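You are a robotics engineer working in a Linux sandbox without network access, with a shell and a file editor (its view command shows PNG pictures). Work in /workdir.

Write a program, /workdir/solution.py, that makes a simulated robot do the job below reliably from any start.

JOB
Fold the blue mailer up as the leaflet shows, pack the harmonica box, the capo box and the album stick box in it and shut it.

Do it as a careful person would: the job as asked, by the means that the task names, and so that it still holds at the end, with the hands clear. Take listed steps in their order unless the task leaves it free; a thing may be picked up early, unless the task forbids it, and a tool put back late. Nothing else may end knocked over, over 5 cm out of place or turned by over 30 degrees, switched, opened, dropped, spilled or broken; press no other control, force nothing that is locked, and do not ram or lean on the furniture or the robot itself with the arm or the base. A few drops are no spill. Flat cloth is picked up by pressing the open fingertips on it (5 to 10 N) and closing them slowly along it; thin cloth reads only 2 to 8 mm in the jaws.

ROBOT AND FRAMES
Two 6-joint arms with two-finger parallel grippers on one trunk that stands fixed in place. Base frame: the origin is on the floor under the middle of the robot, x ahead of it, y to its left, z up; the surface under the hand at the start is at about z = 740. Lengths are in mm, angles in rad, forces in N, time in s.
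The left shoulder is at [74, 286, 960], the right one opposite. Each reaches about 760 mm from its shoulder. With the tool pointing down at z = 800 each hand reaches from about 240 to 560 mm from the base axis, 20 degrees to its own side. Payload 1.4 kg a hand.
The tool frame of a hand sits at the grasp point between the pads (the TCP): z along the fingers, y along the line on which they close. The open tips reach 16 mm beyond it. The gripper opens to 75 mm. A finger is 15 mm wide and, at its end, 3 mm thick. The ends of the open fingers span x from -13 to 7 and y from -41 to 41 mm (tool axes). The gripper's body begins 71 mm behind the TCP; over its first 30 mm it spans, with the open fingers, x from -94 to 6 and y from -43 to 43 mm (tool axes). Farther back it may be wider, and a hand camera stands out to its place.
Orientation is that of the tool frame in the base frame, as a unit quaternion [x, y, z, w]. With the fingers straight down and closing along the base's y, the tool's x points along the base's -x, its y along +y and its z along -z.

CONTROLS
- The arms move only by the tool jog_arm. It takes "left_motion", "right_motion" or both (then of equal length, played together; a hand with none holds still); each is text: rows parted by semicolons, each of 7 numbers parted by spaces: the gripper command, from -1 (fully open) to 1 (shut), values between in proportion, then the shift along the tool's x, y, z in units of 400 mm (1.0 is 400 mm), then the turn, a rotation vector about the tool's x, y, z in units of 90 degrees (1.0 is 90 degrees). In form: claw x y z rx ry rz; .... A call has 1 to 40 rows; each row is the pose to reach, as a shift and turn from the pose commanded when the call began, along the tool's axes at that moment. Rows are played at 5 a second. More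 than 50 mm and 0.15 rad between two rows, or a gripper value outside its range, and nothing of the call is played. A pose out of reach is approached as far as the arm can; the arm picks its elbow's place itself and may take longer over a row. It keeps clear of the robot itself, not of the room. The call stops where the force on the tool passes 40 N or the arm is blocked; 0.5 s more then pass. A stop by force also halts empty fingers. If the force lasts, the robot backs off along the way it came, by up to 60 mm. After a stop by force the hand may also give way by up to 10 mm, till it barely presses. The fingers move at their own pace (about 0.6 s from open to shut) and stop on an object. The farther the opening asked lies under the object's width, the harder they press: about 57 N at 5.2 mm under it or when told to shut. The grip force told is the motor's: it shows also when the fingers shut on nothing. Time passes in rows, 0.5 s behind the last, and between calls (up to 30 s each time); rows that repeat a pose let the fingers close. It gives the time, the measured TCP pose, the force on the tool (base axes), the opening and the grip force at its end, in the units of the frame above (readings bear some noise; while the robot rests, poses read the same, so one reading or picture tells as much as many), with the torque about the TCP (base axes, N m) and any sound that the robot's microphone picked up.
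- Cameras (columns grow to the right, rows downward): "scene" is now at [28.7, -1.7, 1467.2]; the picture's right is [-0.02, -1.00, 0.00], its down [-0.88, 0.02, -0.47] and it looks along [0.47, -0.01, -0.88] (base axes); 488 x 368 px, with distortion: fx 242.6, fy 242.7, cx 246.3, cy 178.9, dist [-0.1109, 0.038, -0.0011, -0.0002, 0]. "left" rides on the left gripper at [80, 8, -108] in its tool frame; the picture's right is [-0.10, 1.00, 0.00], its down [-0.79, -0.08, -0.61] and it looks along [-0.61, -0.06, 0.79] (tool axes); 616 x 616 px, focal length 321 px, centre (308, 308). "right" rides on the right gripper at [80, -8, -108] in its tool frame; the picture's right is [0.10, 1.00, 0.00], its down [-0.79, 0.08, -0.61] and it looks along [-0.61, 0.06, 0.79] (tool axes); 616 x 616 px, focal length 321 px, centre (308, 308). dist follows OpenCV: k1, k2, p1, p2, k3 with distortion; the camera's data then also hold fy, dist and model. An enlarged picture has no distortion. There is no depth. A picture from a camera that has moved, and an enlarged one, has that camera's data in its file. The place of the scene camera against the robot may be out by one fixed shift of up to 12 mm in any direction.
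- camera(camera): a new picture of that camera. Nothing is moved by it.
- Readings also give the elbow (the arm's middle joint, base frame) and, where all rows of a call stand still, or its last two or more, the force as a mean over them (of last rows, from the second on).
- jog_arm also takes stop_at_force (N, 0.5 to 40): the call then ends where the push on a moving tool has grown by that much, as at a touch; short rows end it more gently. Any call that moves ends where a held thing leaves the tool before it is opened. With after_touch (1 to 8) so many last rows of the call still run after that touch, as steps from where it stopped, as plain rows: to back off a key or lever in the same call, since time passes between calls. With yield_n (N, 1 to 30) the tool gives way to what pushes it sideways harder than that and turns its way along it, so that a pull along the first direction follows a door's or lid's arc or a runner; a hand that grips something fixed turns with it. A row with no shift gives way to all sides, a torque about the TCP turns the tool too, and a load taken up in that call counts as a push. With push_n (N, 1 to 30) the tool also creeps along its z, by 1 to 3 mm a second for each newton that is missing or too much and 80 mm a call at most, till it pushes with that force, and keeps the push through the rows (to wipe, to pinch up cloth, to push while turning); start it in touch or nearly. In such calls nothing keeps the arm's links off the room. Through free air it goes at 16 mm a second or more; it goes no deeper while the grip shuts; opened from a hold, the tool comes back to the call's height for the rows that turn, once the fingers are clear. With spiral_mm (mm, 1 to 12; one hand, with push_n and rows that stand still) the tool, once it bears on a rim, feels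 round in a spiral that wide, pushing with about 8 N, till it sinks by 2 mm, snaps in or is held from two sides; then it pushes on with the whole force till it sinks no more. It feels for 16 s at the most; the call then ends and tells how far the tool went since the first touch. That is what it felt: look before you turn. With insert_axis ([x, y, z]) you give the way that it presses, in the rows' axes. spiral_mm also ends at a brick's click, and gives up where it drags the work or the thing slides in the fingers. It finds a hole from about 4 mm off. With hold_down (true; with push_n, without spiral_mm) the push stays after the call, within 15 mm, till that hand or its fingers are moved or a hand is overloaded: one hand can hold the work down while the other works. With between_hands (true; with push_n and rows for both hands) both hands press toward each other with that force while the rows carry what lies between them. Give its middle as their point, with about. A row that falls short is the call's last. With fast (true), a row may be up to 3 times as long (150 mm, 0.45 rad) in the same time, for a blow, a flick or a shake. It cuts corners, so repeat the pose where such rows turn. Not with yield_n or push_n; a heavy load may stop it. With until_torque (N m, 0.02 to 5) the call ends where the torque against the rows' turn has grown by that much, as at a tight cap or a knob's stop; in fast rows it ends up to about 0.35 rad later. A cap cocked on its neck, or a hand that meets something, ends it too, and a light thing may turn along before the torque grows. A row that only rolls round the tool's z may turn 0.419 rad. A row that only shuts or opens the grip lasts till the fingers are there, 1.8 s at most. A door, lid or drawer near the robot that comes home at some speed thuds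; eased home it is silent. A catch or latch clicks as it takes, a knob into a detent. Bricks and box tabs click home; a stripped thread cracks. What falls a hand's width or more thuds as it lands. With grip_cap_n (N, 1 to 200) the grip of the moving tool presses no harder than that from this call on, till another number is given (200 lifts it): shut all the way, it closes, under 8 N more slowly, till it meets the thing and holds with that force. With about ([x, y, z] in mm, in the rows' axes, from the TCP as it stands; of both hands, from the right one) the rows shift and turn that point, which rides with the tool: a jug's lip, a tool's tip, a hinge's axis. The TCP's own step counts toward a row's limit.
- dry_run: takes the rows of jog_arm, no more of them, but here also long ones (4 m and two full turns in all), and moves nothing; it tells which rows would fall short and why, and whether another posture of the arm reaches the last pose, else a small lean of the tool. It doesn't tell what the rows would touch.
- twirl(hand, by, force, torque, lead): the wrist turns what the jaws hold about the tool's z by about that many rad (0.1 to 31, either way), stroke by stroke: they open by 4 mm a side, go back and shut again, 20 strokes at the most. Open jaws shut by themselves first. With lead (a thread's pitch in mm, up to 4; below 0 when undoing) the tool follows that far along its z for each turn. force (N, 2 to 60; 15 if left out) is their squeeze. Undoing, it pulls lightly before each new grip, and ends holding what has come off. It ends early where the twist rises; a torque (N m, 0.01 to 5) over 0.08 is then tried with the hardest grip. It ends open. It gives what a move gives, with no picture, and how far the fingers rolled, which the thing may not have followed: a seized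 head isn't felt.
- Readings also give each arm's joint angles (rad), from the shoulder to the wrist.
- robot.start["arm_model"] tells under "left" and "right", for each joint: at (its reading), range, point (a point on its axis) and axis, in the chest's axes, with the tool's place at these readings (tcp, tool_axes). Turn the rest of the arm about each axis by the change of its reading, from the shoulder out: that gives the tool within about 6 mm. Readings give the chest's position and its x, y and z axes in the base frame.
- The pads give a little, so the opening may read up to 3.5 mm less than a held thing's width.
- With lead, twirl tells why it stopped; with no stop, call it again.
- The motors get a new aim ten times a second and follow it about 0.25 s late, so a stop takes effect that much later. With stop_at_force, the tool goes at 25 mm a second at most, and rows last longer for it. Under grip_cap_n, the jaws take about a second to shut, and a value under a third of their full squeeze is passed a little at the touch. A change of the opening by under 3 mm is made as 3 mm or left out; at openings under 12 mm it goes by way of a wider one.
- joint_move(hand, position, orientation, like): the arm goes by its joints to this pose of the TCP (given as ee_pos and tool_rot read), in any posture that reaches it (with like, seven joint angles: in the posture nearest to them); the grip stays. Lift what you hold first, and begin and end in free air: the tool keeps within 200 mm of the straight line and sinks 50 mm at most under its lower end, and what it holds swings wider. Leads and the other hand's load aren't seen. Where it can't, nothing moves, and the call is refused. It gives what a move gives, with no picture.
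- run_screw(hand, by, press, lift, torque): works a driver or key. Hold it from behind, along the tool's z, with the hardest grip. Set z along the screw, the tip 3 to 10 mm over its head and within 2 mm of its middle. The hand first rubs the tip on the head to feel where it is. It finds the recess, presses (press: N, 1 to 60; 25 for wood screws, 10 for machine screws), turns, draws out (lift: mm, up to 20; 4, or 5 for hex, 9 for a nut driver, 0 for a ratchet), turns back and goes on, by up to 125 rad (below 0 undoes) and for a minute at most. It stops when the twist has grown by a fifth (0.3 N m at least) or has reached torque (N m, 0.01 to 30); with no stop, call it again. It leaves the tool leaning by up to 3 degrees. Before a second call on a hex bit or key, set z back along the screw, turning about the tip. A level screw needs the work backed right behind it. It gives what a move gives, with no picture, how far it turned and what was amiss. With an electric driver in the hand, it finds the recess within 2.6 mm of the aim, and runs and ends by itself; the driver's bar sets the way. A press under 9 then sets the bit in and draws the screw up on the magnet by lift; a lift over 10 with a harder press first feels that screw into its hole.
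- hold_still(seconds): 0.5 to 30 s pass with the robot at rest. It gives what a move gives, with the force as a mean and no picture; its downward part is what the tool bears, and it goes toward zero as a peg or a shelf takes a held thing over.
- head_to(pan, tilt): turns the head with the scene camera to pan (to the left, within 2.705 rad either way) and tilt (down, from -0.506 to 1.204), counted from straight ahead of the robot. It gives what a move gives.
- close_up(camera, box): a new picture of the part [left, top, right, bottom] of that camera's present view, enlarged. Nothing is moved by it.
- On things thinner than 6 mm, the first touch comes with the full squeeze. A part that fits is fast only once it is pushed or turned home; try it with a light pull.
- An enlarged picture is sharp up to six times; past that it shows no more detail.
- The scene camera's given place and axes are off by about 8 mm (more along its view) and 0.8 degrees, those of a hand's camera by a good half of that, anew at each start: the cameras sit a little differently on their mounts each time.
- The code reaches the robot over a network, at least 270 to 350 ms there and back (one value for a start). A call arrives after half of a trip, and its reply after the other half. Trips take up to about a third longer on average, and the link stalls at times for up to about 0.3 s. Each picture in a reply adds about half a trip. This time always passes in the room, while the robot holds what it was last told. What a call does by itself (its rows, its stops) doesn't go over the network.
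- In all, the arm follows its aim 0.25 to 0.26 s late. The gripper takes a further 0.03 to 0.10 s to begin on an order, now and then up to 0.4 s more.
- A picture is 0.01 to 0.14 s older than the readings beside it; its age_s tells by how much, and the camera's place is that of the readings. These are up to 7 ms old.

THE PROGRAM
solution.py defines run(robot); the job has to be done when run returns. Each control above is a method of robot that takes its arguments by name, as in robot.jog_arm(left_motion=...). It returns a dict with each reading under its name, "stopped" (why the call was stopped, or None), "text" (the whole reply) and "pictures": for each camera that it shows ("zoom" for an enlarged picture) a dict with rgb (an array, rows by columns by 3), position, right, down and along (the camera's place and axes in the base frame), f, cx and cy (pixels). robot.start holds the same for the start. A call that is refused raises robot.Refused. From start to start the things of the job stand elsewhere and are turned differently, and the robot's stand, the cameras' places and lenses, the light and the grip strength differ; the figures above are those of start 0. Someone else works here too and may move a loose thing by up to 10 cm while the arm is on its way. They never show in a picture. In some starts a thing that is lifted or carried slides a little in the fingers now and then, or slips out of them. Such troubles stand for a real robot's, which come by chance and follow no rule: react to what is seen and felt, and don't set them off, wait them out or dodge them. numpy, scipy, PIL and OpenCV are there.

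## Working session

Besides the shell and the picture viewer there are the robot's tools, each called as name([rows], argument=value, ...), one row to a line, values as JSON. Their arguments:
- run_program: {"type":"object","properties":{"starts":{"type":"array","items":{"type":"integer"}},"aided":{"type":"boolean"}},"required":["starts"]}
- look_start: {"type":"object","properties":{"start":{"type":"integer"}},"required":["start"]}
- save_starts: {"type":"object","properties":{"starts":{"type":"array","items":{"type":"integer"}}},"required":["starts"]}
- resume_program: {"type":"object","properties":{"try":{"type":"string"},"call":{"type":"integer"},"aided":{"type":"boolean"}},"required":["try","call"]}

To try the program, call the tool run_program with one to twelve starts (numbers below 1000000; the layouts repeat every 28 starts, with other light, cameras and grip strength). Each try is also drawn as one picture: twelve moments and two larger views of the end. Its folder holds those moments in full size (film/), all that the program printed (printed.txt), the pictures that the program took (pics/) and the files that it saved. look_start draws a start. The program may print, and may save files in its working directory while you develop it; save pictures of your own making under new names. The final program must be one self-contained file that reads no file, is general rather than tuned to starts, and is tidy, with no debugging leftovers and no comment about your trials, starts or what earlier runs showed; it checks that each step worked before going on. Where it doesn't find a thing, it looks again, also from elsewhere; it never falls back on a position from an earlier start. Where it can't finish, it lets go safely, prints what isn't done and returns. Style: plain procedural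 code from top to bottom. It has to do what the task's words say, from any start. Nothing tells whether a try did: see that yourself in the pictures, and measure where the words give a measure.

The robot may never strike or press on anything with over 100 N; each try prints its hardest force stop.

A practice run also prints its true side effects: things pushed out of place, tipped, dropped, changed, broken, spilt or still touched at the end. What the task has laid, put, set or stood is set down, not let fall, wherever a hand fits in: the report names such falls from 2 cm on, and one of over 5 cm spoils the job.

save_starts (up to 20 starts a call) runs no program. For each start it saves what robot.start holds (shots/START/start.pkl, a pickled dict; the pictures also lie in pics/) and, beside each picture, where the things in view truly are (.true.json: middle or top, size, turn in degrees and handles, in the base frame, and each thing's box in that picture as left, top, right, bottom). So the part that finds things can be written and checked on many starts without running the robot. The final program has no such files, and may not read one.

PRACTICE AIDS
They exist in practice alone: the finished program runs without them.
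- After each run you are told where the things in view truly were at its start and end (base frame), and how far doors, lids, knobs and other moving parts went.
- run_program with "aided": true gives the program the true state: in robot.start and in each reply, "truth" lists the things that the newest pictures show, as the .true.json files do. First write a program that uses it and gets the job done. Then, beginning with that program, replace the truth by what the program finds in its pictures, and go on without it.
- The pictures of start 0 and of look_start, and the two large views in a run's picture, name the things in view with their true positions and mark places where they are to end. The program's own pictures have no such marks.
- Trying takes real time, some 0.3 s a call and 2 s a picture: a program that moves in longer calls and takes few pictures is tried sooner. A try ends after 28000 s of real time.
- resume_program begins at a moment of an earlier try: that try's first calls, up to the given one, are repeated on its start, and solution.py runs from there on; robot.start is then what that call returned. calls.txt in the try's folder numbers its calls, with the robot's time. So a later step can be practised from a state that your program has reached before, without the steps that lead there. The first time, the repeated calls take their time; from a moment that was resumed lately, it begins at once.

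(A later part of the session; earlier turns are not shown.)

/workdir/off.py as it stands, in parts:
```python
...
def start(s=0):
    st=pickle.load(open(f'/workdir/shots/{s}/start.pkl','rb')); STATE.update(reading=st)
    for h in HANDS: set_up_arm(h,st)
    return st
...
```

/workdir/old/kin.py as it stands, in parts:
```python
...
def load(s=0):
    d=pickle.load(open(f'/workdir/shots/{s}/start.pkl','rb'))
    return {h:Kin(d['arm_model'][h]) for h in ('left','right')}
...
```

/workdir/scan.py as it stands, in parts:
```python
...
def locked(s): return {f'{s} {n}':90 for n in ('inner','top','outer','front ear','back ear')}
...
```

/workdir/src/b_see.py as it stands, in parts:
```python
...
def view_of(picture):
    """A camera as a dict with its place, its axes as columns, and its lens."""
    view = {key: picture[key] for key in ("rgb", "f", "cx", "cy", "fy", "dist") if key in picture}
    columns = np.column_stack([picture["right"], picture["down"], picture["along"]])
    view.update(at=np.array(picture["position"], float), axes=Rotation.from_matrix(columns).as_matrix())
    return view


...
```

```bash
cd /workdir && cut -c1-210 runs/051_start0/out.txt | grep -v STOP | head -40; sed -n 60,313p src/b_see.py
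```

```text
[449]     l tip [ -2  38 206] lack [ 2  3 -2] ff [-0.   0.  -0.5] op 50 l=4 llw=96 rlw=86 tf=70
[450]     l tip [ -2  29 193] lack [2 1 1] ff [ 0.3  0.6 -2. ] op 50 l=8 llw=96 rlw=86 tf=83
[451]     l tip [ -2  17 180] lack [ 2 -2  0] ff [ 0.6  1.1 -2.9] op 50 l=14 llw=96 rlw=86 tf=93
[452]     l tip [ -2   1 163] lack [2 0 0] ff [ 0.8  1.3 -3.4] op 46 l=24 llw=96 rlw=86 tf=100
[453]     l tip [ -1  -6 148] lack [ 1  0 -1] ff [ 1.   1.9 -3.8] op 46 l=29 llw=96 rlw=86 tf=108
[454]     l tip [  0  -6 138] lack [ 0 -5 -5] ff [ 1.3  2.4 -4. ] op 49 l=32 llw=96 rlw=88 tf=114 | off [1 2 0] tilt 0
[455]     l tip [  2 -10 130] lack [-2 -5 -7] ff [ 1.6  2.3 -4.8] op 49 l=38 llw=96 rlw=88 tf=114 | off [2 5 0] tilt 0
[456]     l tip [  2 -16 118] lack [-2 -3 -4] ff [ 1.8  2.5 -5.8] op 49 l=48 llw=96 rlw=88 tf=113 | off [3 7 0] tilt 0
[457]     l tip [  2 -19 106] lack [-2 -3 -1] ff [ 1.7  2.6 -6.1] op 50 l=57 llw=96 rlw=89 tf=109 | off [ 3 10  1] tilt 0
[458]     l tip [  3 -19 101] lack [-3 -5 -4] ff [ 1.3  2.3 -5.5] op 54 l=60 llw=96 rlw=89 tf=107 | off [ 3 12  1] tilt 0
[459]     l tip [  3 -22  94] lack [-3 -5 -3] ff [ 1.   1.9 -5.4] op 54 l=65 llw=96 rlw=89 tf=106 | off [ 3 12  1] tilt 0
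[460] MARK entered
[461] l tip [  1.3 -33.3  96.4] err [ 1.3  2.5 -1.2] F [-1 -1  3] op 58  | bw=91 fw=89 l=65 lfe=90 liw=90 llw=96 low=90 lwt=89 rlw=89 rwt=91 tf=106 | off [3 3 2] tilt 0
[462] l tip [  1.  -43.3  98.5] err [ 1.   1.  -2.5] F [-1 -1  2] op 72  | bw=91 fw=89 l=66 lfe=90 liw=90 llw=96 low=90 lwt=89 rlw=89 rwt=91 tf=105 | off [ 3 -1  2] tilt 0
[463]     l tip [  1 -45  97] lack [-1 -2  1] ff [-0.  -0.8 -2.9] op 72 l=71 llw=96 rlw=89 tf=103 | off [ 3 -2  2] tilt 0
[464]     l tip [  2 -48  90] lack [-2 -1  1] ff [-0.2 -0.8 -2.4] op 72 l=78 llw=96 rlw=89 tf=100 | off [ 3 -2  2] tilt 0
[465]     l tip [  2 -49  84] lack [-2 -1  0] ff [-0.5 -0.7 -2. ] op 72 l=82 llw=96 rlw=89 tf=96 | off [ 3 -2  2] tilt 0
[466]     l tip [  1 -49  79] lack [-1 -2 -1] ff [-0.9 -0.5 -1.8] op 72 l=88 llw=96 rlw=89 tf=92 | off [ 3 -2  2] tilt 0
[467]     l tip [  2 -50  76] lack [-2 -1 -1] ff [-0.9 -0.6 -1.8] op 72 l=89 llw=96 rlw=89 tf=90 | off [ 3 -2  2] tilt 0
[468]     l tip [  1 -50  74] lack [-1 -1  0] ff [-1.2 -0.6 -1.9] op 72 l=91 llw=96 rlw=89 tf=89 | off [ 3 -2  2] tilt 0
[469] l tip [  1.4 -49.4  73.9] err [ 1.4  1.4 -0.2] F [0 1 4] op 72  | bw=91 fw=89 l=91 lfe=90 liw=90 llw=96 low=90 lwt=89 rlw=89 rwt=91 tf=88 | off [ 3 -2  2] tilt 0
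[470] l tip [ -0.5 -50.3  88.2] err [-0.5 -1.4 -2.6] F [ 0  0 -1] op 72  | bw=91 fw=89 l=91 lfe=90 liw=90 llw=96 low=90 lwt=89 rlw=89 rwt=91 tf=88 | off [ 3 -2  2] tilt 0
[471] l tip [  4.5 -40.9 184.1] err [4.6 8.  3.3] F [ 0  0 -1] op 72  | bw=91 fw=89 l=91 lfe=90 liw=90 llw=96 low=90 lwt=89 rlw=89 rwt=91 tf=88 | off [ 3 -2  2] tilt 0
[473] lfe=90 liw=90 llw=96 low=90 lwt=89 | off [ 3 -2  2] tilt 0
[475] lfe=90 liw=90 llw=96 low=90 lwt=89 | off [ 3 -2  2] tilt 0
[475] MARK shut
    return dict(view_of(picture), at=STATE["scene"]["at"], axes=STATE["scene"]["axes"])


def hand_camera(hand, q, errors=None):
    """Place and axes of a hand's camera at these joint angles."""
    errors = STATE[hand]["errors"] if errors is None else errors
    p, tool = true_chain(hand, q, errors)[:2]
    at, looks = STATE[hand]["camera"]
    return p + tool @ (at + errors[12:15]), tool @ spin(errors[15:18]) @ looks


def hand_view(hand):
    view = view_of(call("camera", camera=hand)["pictures"][hand])
    view["at"], view["axes"] = hand_camera(hand, joints(hand))
    view["hand"], view["joints"], view["opening"] = hand, joints(hand), opening(hand)
    return view


def blueness(rgb):
    soft = cv2.GaussianBlur(rgb.astype(np.float32), (0, 0), 0.8)
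    return (soft[..., 2] - soft[..., 0]) / (soft[..., 2] + soft[..., 0] + 12)


def from_above(view, image, height):
    """An image laid out on the table's grid at a level plane: rows along x and columns along y."""
    points = np.dstack([CORNER + GRAIN * np.indices(CELLS).transpose(1, 2, 0), np.full(CELLS, height)])
    pixels = project(view, points.reshape(-1, 3)).reshape(*CELLS, 2) - 0.5
    return cv2.remap(image, np.clip(pixels, -9, 9999).astype(np.float32), None, cv2.INTER_LINEAR)


def fill(image, corners, value):
    """Fill a polygon whose corners are given as (column, row)."""
    cv2.fillPoly(image, [np.round(np.clip(corners, -2000, 2000) * 16).astype(np.int32)], value, shift=4)
    return image


def grown(mask, by):
    """A mask grown by so many pixels, or shrunk if `by` is below zero."""
    disc = cv2.getStructuringElement(cv2.MORPH_ELLIPSE, (2 * abs(by) + 1,) * 2)
    return (cv2.dilate if by > 0 else cv2.erode)(mask.astype(np.uint8), disc) > 0


def place(points):
    """From the mailer's frame to the room."""
    x, y, yaw = STATE["mailer"]
    return np.asarray(points, float) @ turn(UP, yaw).T + [x, y, TABLE]


def heading(directions):
    """Directions from the mailer's frame to the room."""
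    return np.asarray(directions, float) @ turn(UP, STATE["mailer"][2]).T


def blank_outline():
    points, outward = [], []
    for run in BLANK_EDGES:
        for a, b in zip(np.array(run[:-1], float), np.array(run[1:], float)):
            along = unit(b - a)
            for distance in np.arange(2.5, np.linalg.norm(b - a) - 2.4, 4):
                u, v = a + distance * along
                points += [(u, v, CARD), (-u, v, CARD)]
                outward += [(along[1], -along[0], 0), (-along[1], -along[0], 0)]
    return np.array(points), np.array(outward)


def blank_shape():
    half = np.array([(*point, CARD) for run in BLANK_EDGES for point in run])
    return np.vstack([half, half[::-1] * [-1, 1, 1]])


def find_blank(view):
    """Set the mailer's pose to where the blank's shape best covers the blue; gives the share covered."""
    blue = from_above(view, (blueness(view["rgb"]) > 0).astype(np.float32), TABLE + CARD)
    best = (-1, None)
    for yaw in np.arange(-180, 180, 3.0):
        stamp = fill(np.zeros((171, 171), np.float32), (blank_shape() @ turn(UP, yaw).T / GRAIN + 85)[:, 1::-1], 1.0)
        cover = cv2.filter2D(blue, -1, stamp / stamp.sum(), borderType=cv2.BORDER_CONSTANT)
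        cell = np.unravel_index(cover.argmax(), CELLS)
        if cover[cell] > best[0]:
            best = (cover[cell], np.r_[CORNER + GRAIN * np.array(cell), yaw])
    STATE["mailer"] = best[1]
    return best[0]


def blue_edges(view, points, outward, maps, reach):
    """Near each outline point, the pixel where blue card gives way to the table."""
    pixels = project(view, points)
    along = project(view, points + 0.5 * np.cross(UP, outward)) - pixels
    normal = np.column_stack([along[:, 1], -along[:, 0]])
    normal /= np.linalg.norm(normal, axis=1)[:, None] + 1e-9
    normal *= np.sign(((project(view, points + 0.5 * outward) - pixels) * normal).sum(1))[:, None]
    steps = np.arange(-reach - 4, reach + 4.01, 0.5)
    grid = pixels[:, None] + steps[None, :, None] * normal[:, None] - 0.5
    blue, red = (map_coordinates(m, [grid[..., 1], grid[..., 0]], order=1, cval=np.nan) for m in maps)
    border = (blue[:, :-16] > 0) & (blue[:, 16:] < -0.2) & (red[:, 16:] > np.maximum(1.5 * red[:, :-16], 40))
    slope = np.nan_to_num(blue[:, 7:-9] - blue[:, 9:-7])
    score = slope * border * (1 - 0.3 * np.abs(steps[8:-8]) / max(reach, 30))
    each, peak = np.arange(len(points)), np.clip(score.argmax(1), 1, score.shape[1] - 2)
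    before, top, after = (slope[each, peak + i] for i in (-1, 0, 1))
    offset = steps[8:-8][peak] + 0.5 * np.clip(0.5 * (after - before) / np.maximum(2 * top - before - after, 1e-6), -1, 1)
    return pixels + offset[:, None] * normal, normal, score[each, peak] > 0.02


def camera_on_blank(view, reaches):
    """The camera's pose from the flat blank's outline, with the fit's weight matrix; None if it fails."""
    points, outward = blank_outline()
    points, outward = place(points), heading(outward)
    maps = blueness(view["rgb"]), cv2.GaussianBlur(view["rgb"][..., 0].astype(np.float32), (0, 0), 0.8)
    for reach in reaches:
        found, normal, good = blue_edges(view, points, outward, maps, reach)
        if good.sum() < 50:
            return None

        def gaps(change):
            return ((project(nudged(view, change), points[good]) - found[good]) * normal[good]).sum(1)

        change = np.zeros(6)
        for k in range(6):
            gap = gaps(change)
            slopes = np.column_stack([(gaps(change + d) - gap) / d.sum() for d in np.diag([0.1] * 3 + [1e-4] * 3)])
            weight = 1 / (1 + (gap / max(0.7, reach / (3 + 2 * k))) ** 2)
            firmness = slopes.T @ (slopes * weight[:, None])
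            change -= np.linalg.solve(firmness + reach * np.diag([0.01] * 3 + [10] * 3), slopes.T @ (weight * gap))
        gap = gaps(change)
        view = nudged(view, change)
    if (np.abs(gap) < 1.2).sum() < max(60, 0.75 * len(gap)):
        return None
    return dict(view, firmness=firmness)


def fit_arm(hand, sights):
    """Joint offsets, mounting error and camera error that explain the camera poses seen."""
    spread = np.r_[[0.02, 0.02, 0.02, 0.06, 0.03, 0.035], [15, 12, 6], [0.008, 0.008, 0.015], [5] * 3, [0.007] * 3]
    floor = np.diag([0.4] * 3 + [0.002] * 3) ** 2
    whiten = [np.linalg.inv(np.linalg.cholesky(2 * np.linalg.inv(s["firmness"]) + floor)) for s in sights]

    def misfit(scaled):
        errors, rows = scaled * spread, [scaled]
        for sight, weight in zip(sights, whiten):
            at, looks = hand_camera(hand, sight["joints"], errors)
            rows.append(weight @ np.r_[at - sight["at"], spin_of(looks @ sight["axes"].T)])
        return np.concatenate(rows)

    fit = least_squares(misfit, STATE[hand]["errors"] / spread, loss="soft_l1", f_scale=2.0, max_nfev=30)
    STATE[hand]["errors"] = fit.x * spread
    return np.abs(fit.fun[18:]).reshape(-1, 6).max(1)


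def calibrate_arm(hand):
    """Look at the flat blank from several sides and fit the arm's errors to the pictures."""
    side = 1 if hand == "right" else -1
    foot = STATE[hand]["point"][0]
    sights = []
    # tip place in the mailer's frame, lean outward and inward from the shoulder, roll
    for u, v, z, out, inward, roll in (
            (60, 40, 190, 0, 0, 0), (150, 40, 110, 10, 30, -60), (20, -10, 100, 35, 10, 0), (-30, 60, 120, 15, -25, 60),
            (60, 150, 110, 5, 0, -75), (130, 10, 90, -15, 35, 10), (40, 40, 130, 30, 20, 70), (80, 60, 90, 10, -20, -20),
            (100, 0, 160, 10, 0, 30), (0, 100, 160, 25, 10, -30), (120, 100, 150, 20, 0, 0)):
        p = place([side * u, v, z])
        p[0] = max(p[0], 290)
        ahead = unit((p - foot) * [1, 1, 0])
        across = np.cross(UP, ahead)
        for extra in (0, 10, 20, 30, 40):
            tool = (turn(across, -out - extra) @ turn(ahead, side * inward) @ axes(-UP, across) @ turn(UP, side * roll))
            q, miss = solve(hand, p, tool, margin=0.15)
            if miss < 1:
                break
        if miss > 1 or not travel(**{hand: (q, 0.0)}, rest=4):
            continue
        note_lag(hand)
        sight = camera_on_blank(hand_view(hand), (45, 45, 25, 12, 6, 3, 3) if len(sights) < 3 else (25, 12, 6, 3, 3))
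        if sight is not None:
            sights.append(sight)
            misfits = fit_arm(hand, sights)
        if len(sights) >= 10:
            break
    return len(sights) >= 5 and np.median(misfits) < 3.5 and (misfits > 7).sum() <= 1


def distances(mask):
    """For each cell of the table's grid, the mm to a mask on it; below zero within the mask."""
    outside, inside = (cv2.distanceTransform(part.astype(np.uint8), cv2.DIST_L2, 5) for part in (~mask, mask))
    return GRAIN * (outside - inside)


def map_table(view):
    """Note the colours of wood and card, where the table is free and what else in the picture is bluish."""
    blue = blueness(view["rgb"])
    blank = fill(np.zeros(blue.shape, np.uint8), project(view, place(blank_shape())) - 0.5, 1) > 0
    around = grown(blank, 9) & ~grown(blank, 4)
    card, wood = np.median(blue[grown(blank, -3)]), np.percentile(blue[around], 35)
    STATE["tones"] = wood + (card - wood) * np.array([0.25, 0.65])
    STATE["behind"] = np.where(grown(blank, 3), wood, cv2.dilate(blue, np.ones((3, 3)))).astype(np.float32)

    logs = np.log(cv2.GaussianBlur(view["rgb"].astype(np.float32), (0, 0), 1) + 6)
    logs -= np.median(logs[around & (blue < STATE["tones"][0])], axis=0)
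    shade = logs.mean(2)
    plain = (np.abs(logs - shade[..., None]).max(2) < 0.13) & (shade > -1)
    plain, blank = (from_above(view, mask.astype(np.float32), TABLE) > 0.5 for mask in (plain, grown(blank, 3)))
    middle = np.abs(CORNER[1] + GRAIN * np.arange(CELLS[1]) - 100) < 400
    share = (plain & ~blank & middle).sum(1) / np.maximum((~blank & middle).sum(1), 1)
    edge = np.argmax(np.convolve(share > 0.5, np.ones(8), "valid") == 8)
    things = ~(plain | blank)
    things[:edge + 4] = False
    things = grown(grown(things, -4), 4)
    leaflet = things & (from_above(view, ((blue > STATE["tones"][0]) & (shade > -0.1)).astype(np.float32), TABLE) > 0.5)
    leaflet[:edge + 80] = False
    leaflet = grown(grown(np.maximum.accumulate(grown(leaflet, -1)), 14), -12)
    STATE.update(edge=CORNER[0] + GRAIN * edge, low=distances(things), tall=distances(leaflet))


def calibrate_scene():
    """Find the blank and set the scene camera's pose by its outline."""
    STATE["scene"] = view_of(call("camera", camera="scene")["pictures"]["scene"])
    STATE["scene_size"] = np.array(STATE["scene"]["rgb"].shape[1::-1], float)
    if find_blank(STATE["scene"]) < 0.6:
        return False
    outline = place(blank_outline()[0])
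    view = camera_on_blank(scene_view(outline + 0.08 * (outline - outline.mean(0))), (14, 8, 4, 3, 3))
    if view is None:
        return False
    twist = np.degrees(spin_of(STATE["scene"]["axes"] @ view["axes"].T)[2])
    middle = place([0, 0, 0])
    STATE["scene"].update(at=middle + turn(UP, twist) @ (view["at"] - middle), axes=turn(UP, twist) @ view["axes"])
    STATE["mailer"][2] += twist
    map_table(STATE["scene"])
    return True


def begin(robot):
    STATE.clear()
    STATE.update(robot=robot, reading=robot.start, folds={}, clicks=0)
    for hand in HANDS:
        set_up_arm(hand, robot.start)
        view = view_of(robot.start["pictures"][hand])
        p, tool = pose(hand)
        STATE[hand]["camera"] = (CAMERA_AT[hand], tool.T @ view["axes"])
        swing(hand, PARKED)


def survey():
    """Find the blank and calibrate the cameras and arms on it."""
    for _ in range(3):
        if not calibrate_scene():
            continue
        for hand in HANDS[::-1]:
            good = calibrate_arm(hand)
            move(**{hand: (aim(hand)[0] + 60 * UP,)}, rest=0)
            travel(**{hand: (PARKED, 0.0)})
            if not good:
                break
        else:
            return
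    raise Trouble("the flat mailer was not found")
```

```bash
cd /workdir && cat src/bb_look.py; cat off.py
```

```text
# ---------------------------------------------------------------- seeing how far the mailer is folded

def cut_edges(name):
    """For each edge of a panel's outline, whether it is cut and not a crease."""
    outline = np.array(PANELS[name][3], float)
    cut = np.ones(len(outline), bool)
    for other, (parent, crease, out, _) in PANELS.items():
        if parent is not None and name in (parent, other):
            on = np.abs((outline - crease) @ out) < 2.8
            cut &= ~(on & np.roll(on, -1))
    return cut


CUT = {name: cut_edges(name) for name in PANELS}
FACES = {name: np.array([[(u, v, h) for u, v in panel[3]] for h in (-CARD / 2, CARD / 2)]) for name, panel in PANELS.items()}


def fold(name):
    return STATE["folds"].get(name, 0.0)


def tucked_in(name):
    """Whether a panel has gone inside others."""
    if name.endswith("ear"):
        return fold(name.split()[0] + " top") > 80
    return (name.endswith("wing") or name == "flap") and fold("lid") > 80


def corners():
    """The corners of all panels in the mailer's frame."""
    return np.vstack([folded(name, FACES[name][0], STATE["folds"]) for name in PANELS])


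def fixed_point(pixels):
    return np.round(np.clip(pixels - 0.5, -2000, 2000) * 16).astype(np.int32)


def paint(view):
    """How blue the picture would be with the mailer at its pose and folds."""
    drawn = []
    for name in PANELS:
        if not tucked_in(name):
            faces = place(folded(name, FACES[name], STATE["folds"]))
            far = np.linalg.norm(faces.mean(1) - view["at"], axis=1)
            drawn.append((far[0] + 500 * (faces[..., 2].max() < TABLE + 8), name, faces, far.argmin()))
    image = np.zeros(view["rgb"].shape[:2], np.uint8)
    for _, name, faces, near in sorted(drawn, key=lambda entry: -entry[0]):
        pixels = fixed_point(project(view, faces.reshape(-1, 3))).reshape(2, -1, 2)
        for k, cut in enumerate(CUT[name]):
            quad = pixels[[0, 0, 1, 1], np.array([k, k + 1, k + 1, k]) % len(CUT[name])]
            cv2.fillConvexPoly(image, quad, 30 if cut else 255, cv2.LINE_AA, 4)
        cv2.fillConvexPoly(image, pixels[near], 255, cv2.LINE_AA, 4)
    return image.astype(np.float32) / 255


def arm_balls(hand):
    """Centres and radii of balls that cover an arm from its shoulder to the fingertips."""
    p, tool, points, directions = true_chain(hand, joints(hand))
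    wrist, half = p + tool @ WRIST, opening(hand) / 2
    rods = [(points[1], points[2], 50), (points[2], points[3], 58), (points[3], wrist, 40),
            (wrist, wrist - SIDE_OF[hand] * 70 * directions[4], 40), (wrist, p + tool @ [-44, 0, -100], 36)]
    parts = [([0, 0, -128], [80, 0, -128], 10), ([92, -8, -125], [92, 8, -125], 23)]
    for s in (-1, 1):
        tip = [1, s * (half + 1), 12]
        parts += [(tip, [0, s * (half + 14), -62], 9), (tip, [-70, s * (half + 12), -62], 9),
                  ([-22, s * (half + 8), -36], [-30, s * (half + 10), -62], 18), ([-6, s * 38, -79], [-84, s * 38, -79], 22)]
    rods += [(p + tool @ a, p + tool @ b, radius) for a, b, radius in parts]
    balls = np.array([(*(a + (b - a) * share), radius) for a, b, radius in rods
                      for share in np.linspace(0, 1, 2 + int(1.5 * np.linalg.norm(b - a) / radius))])
    return balls[:, :3], balls[:, 3]


def clear_of_arms(view):
    """1 where the picture shows no arm, else 0."""
    mask = np.ones(view["rgb"].shape[:2], np.float32)
    for hand in HANDS:
        centres, radii = arm_balls(hand)
        depths = (centres - view["at"]) @ view["axes"][:, 2]
        for pixel, radius, depth in zip(fixed_point(project(view, centres)), radii, depths):
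            if depth > 40:
                cv2.circle(mask, pixel.tolist(), int(16 * (radius + 7) * view["f"] / depth), 0, -1, shift=4)
    return mask


def card_in(view):
    """How much like the blue card each pixel of a scene picture is, and where that can be trusted."""
    size, (low, high) = view["rgb"].shape[1::-1], STATE["tones"]
    rays = np.dstack([*np.meshgrid(*((np.arange(n) + 0.5 - view[c]) / view["f"] for n, c in zip(size, ("cx", "cy")))),
                      np.ones(size[::-1])])
    pixels = project(STATE["scene"], view["at"] + rays.reshape(-1, 3) @ view["axes"].T).reshape(*size[::-1], 2)
    behind = cv2.remap(STATE["behind"], pixels.astype(np.float32) - 0.5, None, cv2.INTER_LINEAR, borderValue=1)
    low = np.maximum(low, behind + 0.03)
    likeness = np.clip((blueness(view["rgb"]) - low) / np.maximum(high - low, 0.05), 0, 1)
    # Next to bright wood, shaded card looks smaller than it is; the red alone tells how they mix at an edge.
    red, window = cv2.GaussianBlur(view["rgb"][..., 0].astype(np.float32), (0, 0), 0.8), np.ones((5, 5))
    least, most = (part(likeness.astype(np.float32), window) for part in (cv2.erode, cv2.dilate))
    share = (cv2.dilate(red, window) - red + 2) / (cv2.morphologyEx(red, cv2.MORPH_GRADIENT, window) + 4)
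    return least + (most - least) * share, clear_of_arms(view) * (high - low > 0.06)


def fit_mailer(view, ranges, slack):
    """Fit the pose and the folds named in `ranges` to a picture; gives the mismatch in mm along the outline.

    Each range is (lowest, highest) angle to be tried; `slack` is how many mm the pose may be off.
    """
    seen, weight = card_in(view)
    scale = view["f"] / np.linalg.norm(place([0, 0, 0]) - view["at"])
    expected = np.r_[STATE["mailer"], [fold(name) for name in ranges]]
    spread = np.r_[slack, slack, slack / 2, [(high - low) / 2 for low, high in ranges.values()]]

    def gaps(values, blur):
        STATE["mailer"] = values[:3]
        STATE["folds"].update(zip(ranges, values[3:]))
        picture = cv2.GaussianBlur((paint(view) - seen) * weight, (0, 0), blur * scale)[::2, ::2].ravel() / scale
        return np.r_[picture, (values - expected) / spread]

    def refine(values, blurs):
        for blur in blurs:
            steps = np.diag(np.r_[0.7, 0.7, 0.4, np.ones(len(ranges))])
            slopes = np.array([(gaps(values + d, blur) - gaps(values - d, blur)) / (2 * d.sum()) for d in steps])
            values = values - np.linalg.solve(slopes @ slopes.T, slopes @ gaps(values, blur))
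        return values

    def scan(values, blur):
        for k, (low, high) in enumerate(ranges.values(), 3):
            trials = np.tile(values, (2 + int((high - low) / 3), 1))
            trials[:, k] = np.linspace(low, high, len(trials))
            values = min([values, *trials], key=lambda trial: (gaps(trial, blur) ** 2).sum())
        return values

    values = refine(scan(expected, 3), (max(slack / 3, 3), max(slack / 5, 2.5), 2))
    gaps(refine(scan(values, 1.5), (1.5, 1, 1)), 1)
    model = paint(view)
    rim = cv2.morphologyEx(model, cv2.MORPH_GRADIENT, np.ones((3, 3))) * weight
    wrong = cv2.erode((np.abs(model - seen) > 0.6) * weight, np.ones((3, 3)))
    return 2 * wrong.sum() / (rim.sum() + 1) / scale


def search_mailer(view):
    """Set the mailer's pose to where its shape best covers the blue, within 13 cm and 30 degrees."""
    seen, weight = card_in(view)
    evidence, start = (2 * seen - 1) * weight, STATE["mailer"]
    for reach, step, twist in ((120, 30, 12), (20, 10, 5)):
        def cover(pose):
            STATE["mailer"] = pose
            return (paint(view) * evidence).sum()

        shifts = np.arange(-reach, reach + 1, step)
        start = max((start + (x, y, twist * k) for x in shifts for y in shifts for k in range(-2, 3)), key=cover)
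    STATE["mailer"] = start


def loose(name):
    """Whether a fold has been begun and may still move."""
    if name in ("front", "back"):
        return fold(name) > 5 and min(fold(side + " top") for side in HANDS) < 80
    if name.split()[-1] in ("outer", "top", "inner"):
        return fold(name) > 5 and fold(name.split()[0] + " top") < 80
    return name == "lid" or fold(name) > 5 and not tucked_in(name)


def look(*doubtful):
    """See where the mailer is and how it is folded; the `doubtful` folds may lie anywhere up to a little past their aim."""
    walls = {"back": 22, "front": 16, "lid": 7}
    plays = {name: walls.get(name, 6) for name in PANELS if loose(name)}
    ranges = {name: (fold(name) - play, fold(name) + play) for name, play in plays.items()}
    ranges.update({name: (-5, fold(name) + 25) for name in doubtful})
    before = STATE["mailer"], dict(STATE["folds"])
    for margin in (35, 150, 150):
        STATE["mailer"], STATE["folds"] = before[0], dict(before[1])
        points = place(corners())
        view = scene_view(np.vstack([points + (x * margin, y * margin, 0) for x in (-1, 1) for y in (-1, 1)]))
        if margin > 50:
            search_mailer(view)
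        if fit_mailer(view, ranges, 12) < 2.5:
            STATE["folds"].update({name: before[1][name] for name in plays if name not in (*walls, *doubtful)})
            return
        park(*(hand for hand in HANDS if not STATE[hand]["force"].any()))
    raise Trouble("the mailer is not seen as it should be")
# offline helpers
import pickle,glob,sys,numpy as np,cv2
exec(''.join(open(f).read() for f in sorted(glob.glob('/workdir/src/*.py'))))
np.set_printoptions(precision=1,suppress=True,linewidth=220)
def start(s=0):
    st=pickle.load(open(f'/workdir/shots/{s}/start.pkl','rb')); STATE.update(reading=st)
    for h in HANDS: set_up_arm(h,st)
    return st
def rundir(r): return sorted(glob.glob('/workdir/runs/*'))[-1] if r=='last' else sorted(glob.glob(f'/workdir/runs/{r}*'),key=len)[0]
def loadrun(r):
    L,V=pickle.load(open(rundir(r)+'/log.pkl','rb'))
    for v in V: v['rgb']=cv2.imdecode(v['png'],1)
    return L,V
def loadmark(r,m):
    n,st=pickle.load(open(f'{rundir(r)}/mark_{m}.pkl','rb')); STATE.update(st); return n
```

```bash
cd /workdir
cat tmp/top.py | head -30; python3 - <<'E'
import glob,pickle,cv2,numpy as np
ims=[]
for d in sorted(glob.glob('runs/052_*')):
    L,V=pickle.load(open(d+'/log.pkl','rb'))
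    im=cv2.imdecode(V[-1]['png'],1)[...,::-1]; ims.append(cv2.resize(im,(400,300)))
print(len(ims),cv2.imdecode(V[-1]['png'],1).shape)
cv2.imwrite('tmp/m.png',np.vstack([np.hstack(ims[i:i+4]) for i in range(0,12,4)]))
E
```

```text
import sys; sys.path.insert(0,'/workdir')
from off import *
import off
ims=[]
def parked(s):
    start(s); L,V=loadrun(f'052_start{s}'); v=V[0]; z=V[1]
    STATE['scene']=v; STATE['scene_size']=np.array([488,368.]); STATE['folds']={}
    find_blank(v); w=camera_on_blank(dict(z,at=v['at'],axes=v['axes']),(14,8,4,3,3))
    twist=np.degrees(spin_of(v['axes']@w['axes'].T)[2]); mid=place([0,0,0])
    v.update(at=mid+turn(UP,twist)@(w['at']-mid),axes=turn(UP,twist)@w['axes']); STATE['mailer'][2]+=twist
    map_table(v); return v,V
ST=(1,3,5,7,10,12,13,14,19,23,25,26)
if __name__=='__main__':
  for s in ST:
    v,V=parked(s); print(s,STATE['mailer'],STATE['edge'])
    im=(255*(from_above(v,v['rgb'],TABLE)/255.)**0.7).astype('uint8')
    im[int((STATE['edge']+100)/4)]=(0,255,0)
    for k,c in (('low',(255,0,255)),('tall',(255,255,0))): im[(STATE[k]>0)&(STATE[k]<6)]=c
    ims.append(im[40:270,40:400][::-1,::-1])
  cv2.imwrite('/workdir/tmp/m.png',np.vstack([np.hstack(ims[i:i+4]) for i in range(0,12,4)])[...,::-1])
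12 (616, 616, 3)
```

View /workdir/tmp/m.png

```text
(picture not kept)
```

```bash
cd /workdir && ls shots/3 shots/3/pics; python3 - <<'E'
import json,glob
d=json.load(open(glob.glob('shots/3/pics/*scene*.true.json')[0])); d=d if isinstance(d,list) else d.get('things',d)
for t in d:
    if 'mailer' not in t['name']: print(str(t)[:220])
E
cat > tmp/col.py <<'E'
import sys; sys.path.insert(0,'/workdir')
from off import *
import json
for cam in ('scene','right'):
  R={}
  for s in range(28):
    st=start(s); v=view_of(st['pictures'][cam]); d=json.load(open(glob.glob(f'shots/{s}/pics/*{cam}*.true.json')[0])); d=d if isinstance(d,list) else d['things']
    for t in d:
        if t['name'] in ('harmonica box','capo box','album stick box'):
            b=[x for k,x in t.items() if 'box' in k or 'pix' in k][0]; l,tp,r,bt=[int(x) for x in b]
            im=v['rgb'][max(tp,0):bt,max(l,0):r].reshape(-1,3).astype(float)+4
            if len(im)<200: continue
            f={'h':np.log(im[:,0]/im[:,1]),'c':np.log(im[:,1]/im[:,2]),'a':np.log(im[:,1]/im[:,0])}[t['name'][0]]
            m=np.median(im[f>np.percentile(f,80)],axis=0); R.setdefault(t['name'][0],[]).append([*m,np.log(m[0]/m[1])*10,np.log(m[1]/m[2])*10])
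  for k,x in R.items(): x=np.array(x); print(cam,k,len(x),'min',x.min(0),'med',np.median(x,0),'max',x.max(0))
E
python3 tmp/col.py
```

```text
shots/3:
pics
start.pkl

shots/3/pics:
000_left.json
000_left.png
000_left.true.json
000_right.json
000_right.png
000_right.true.json
000_scene.json
000_scene.png
000_scene.true.json
{'name': 'harmonica box', 'centre': [395.0, -142.0, 756.0], 'size': [108.0, 34.0, 17.0], 'yaw': -33.0, 'tilt': 0, 'foot_top_z': [748.0, 765.0], 'box': [279, 182, 302, 208]}
{'name': 'capo box', 'centre': [356.0, -202.0, 756.0], 'size': [85.0, 45.0, 16.0], 'yaw': -33.0, 'tilt': 0, 'foot_top_z': [748.0, 764.0], 'box': [297, 192, 317, 218]}
{'name': 'album stick box', 'centre': [317.0, -262.0, 756.0], 'size': [70.0, 40.0, 16.0], 'yaw': -33.0, 'tilt': 0, 'foot_top_z': [748.0, 764.0], 'box': [316, 206, 335, 227]}
{'name': 'order board', 'centre': [356.0, -202.0, 744.0], 'size': [140.0, 220.0, 8.0], 'yaw': -33.0, 'tilt': 0, 'foot_top_z': [740.0, 748.0], 'box': [272, 178, 342, 239]}
scene h 28 min [44.5  7.   4.  10.3  2.2] med [87.5 23.  15.  13.9  4. ] max [160.   57.   45.   21.6  11. ]
scene c 28 min [55.  32.   4.   3.5 18.6] med [109.   72.5   4.    4.1  27.5] max [188.  129.   11.    5.4  31.6]
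scene a 28 min [ 10.   21.    6.  -10.3   5.4] med [35.5 59.  27.  -5.1  7.6] max [ 69.  114.   60.   -3.6  15.4]
right h 28 min [47.   6.   4.   9.8  1.8] med [118.   28.5  19.   14.1   3.1] max [205.   73.   57.   21.8   8.1]
right c 28 min [71.  40.   4.   2.3 12.9] med [122.   84.    8.    3.5  22.5] max [224.  167.   46.    5.7  30.1]
right a 28 min [  9.   22.    8.  -11.9   5.6] med [36.5 72.5 30.5 -6.8  8.6] max [ 92.  143.   79.   -4.1  12.8]
```

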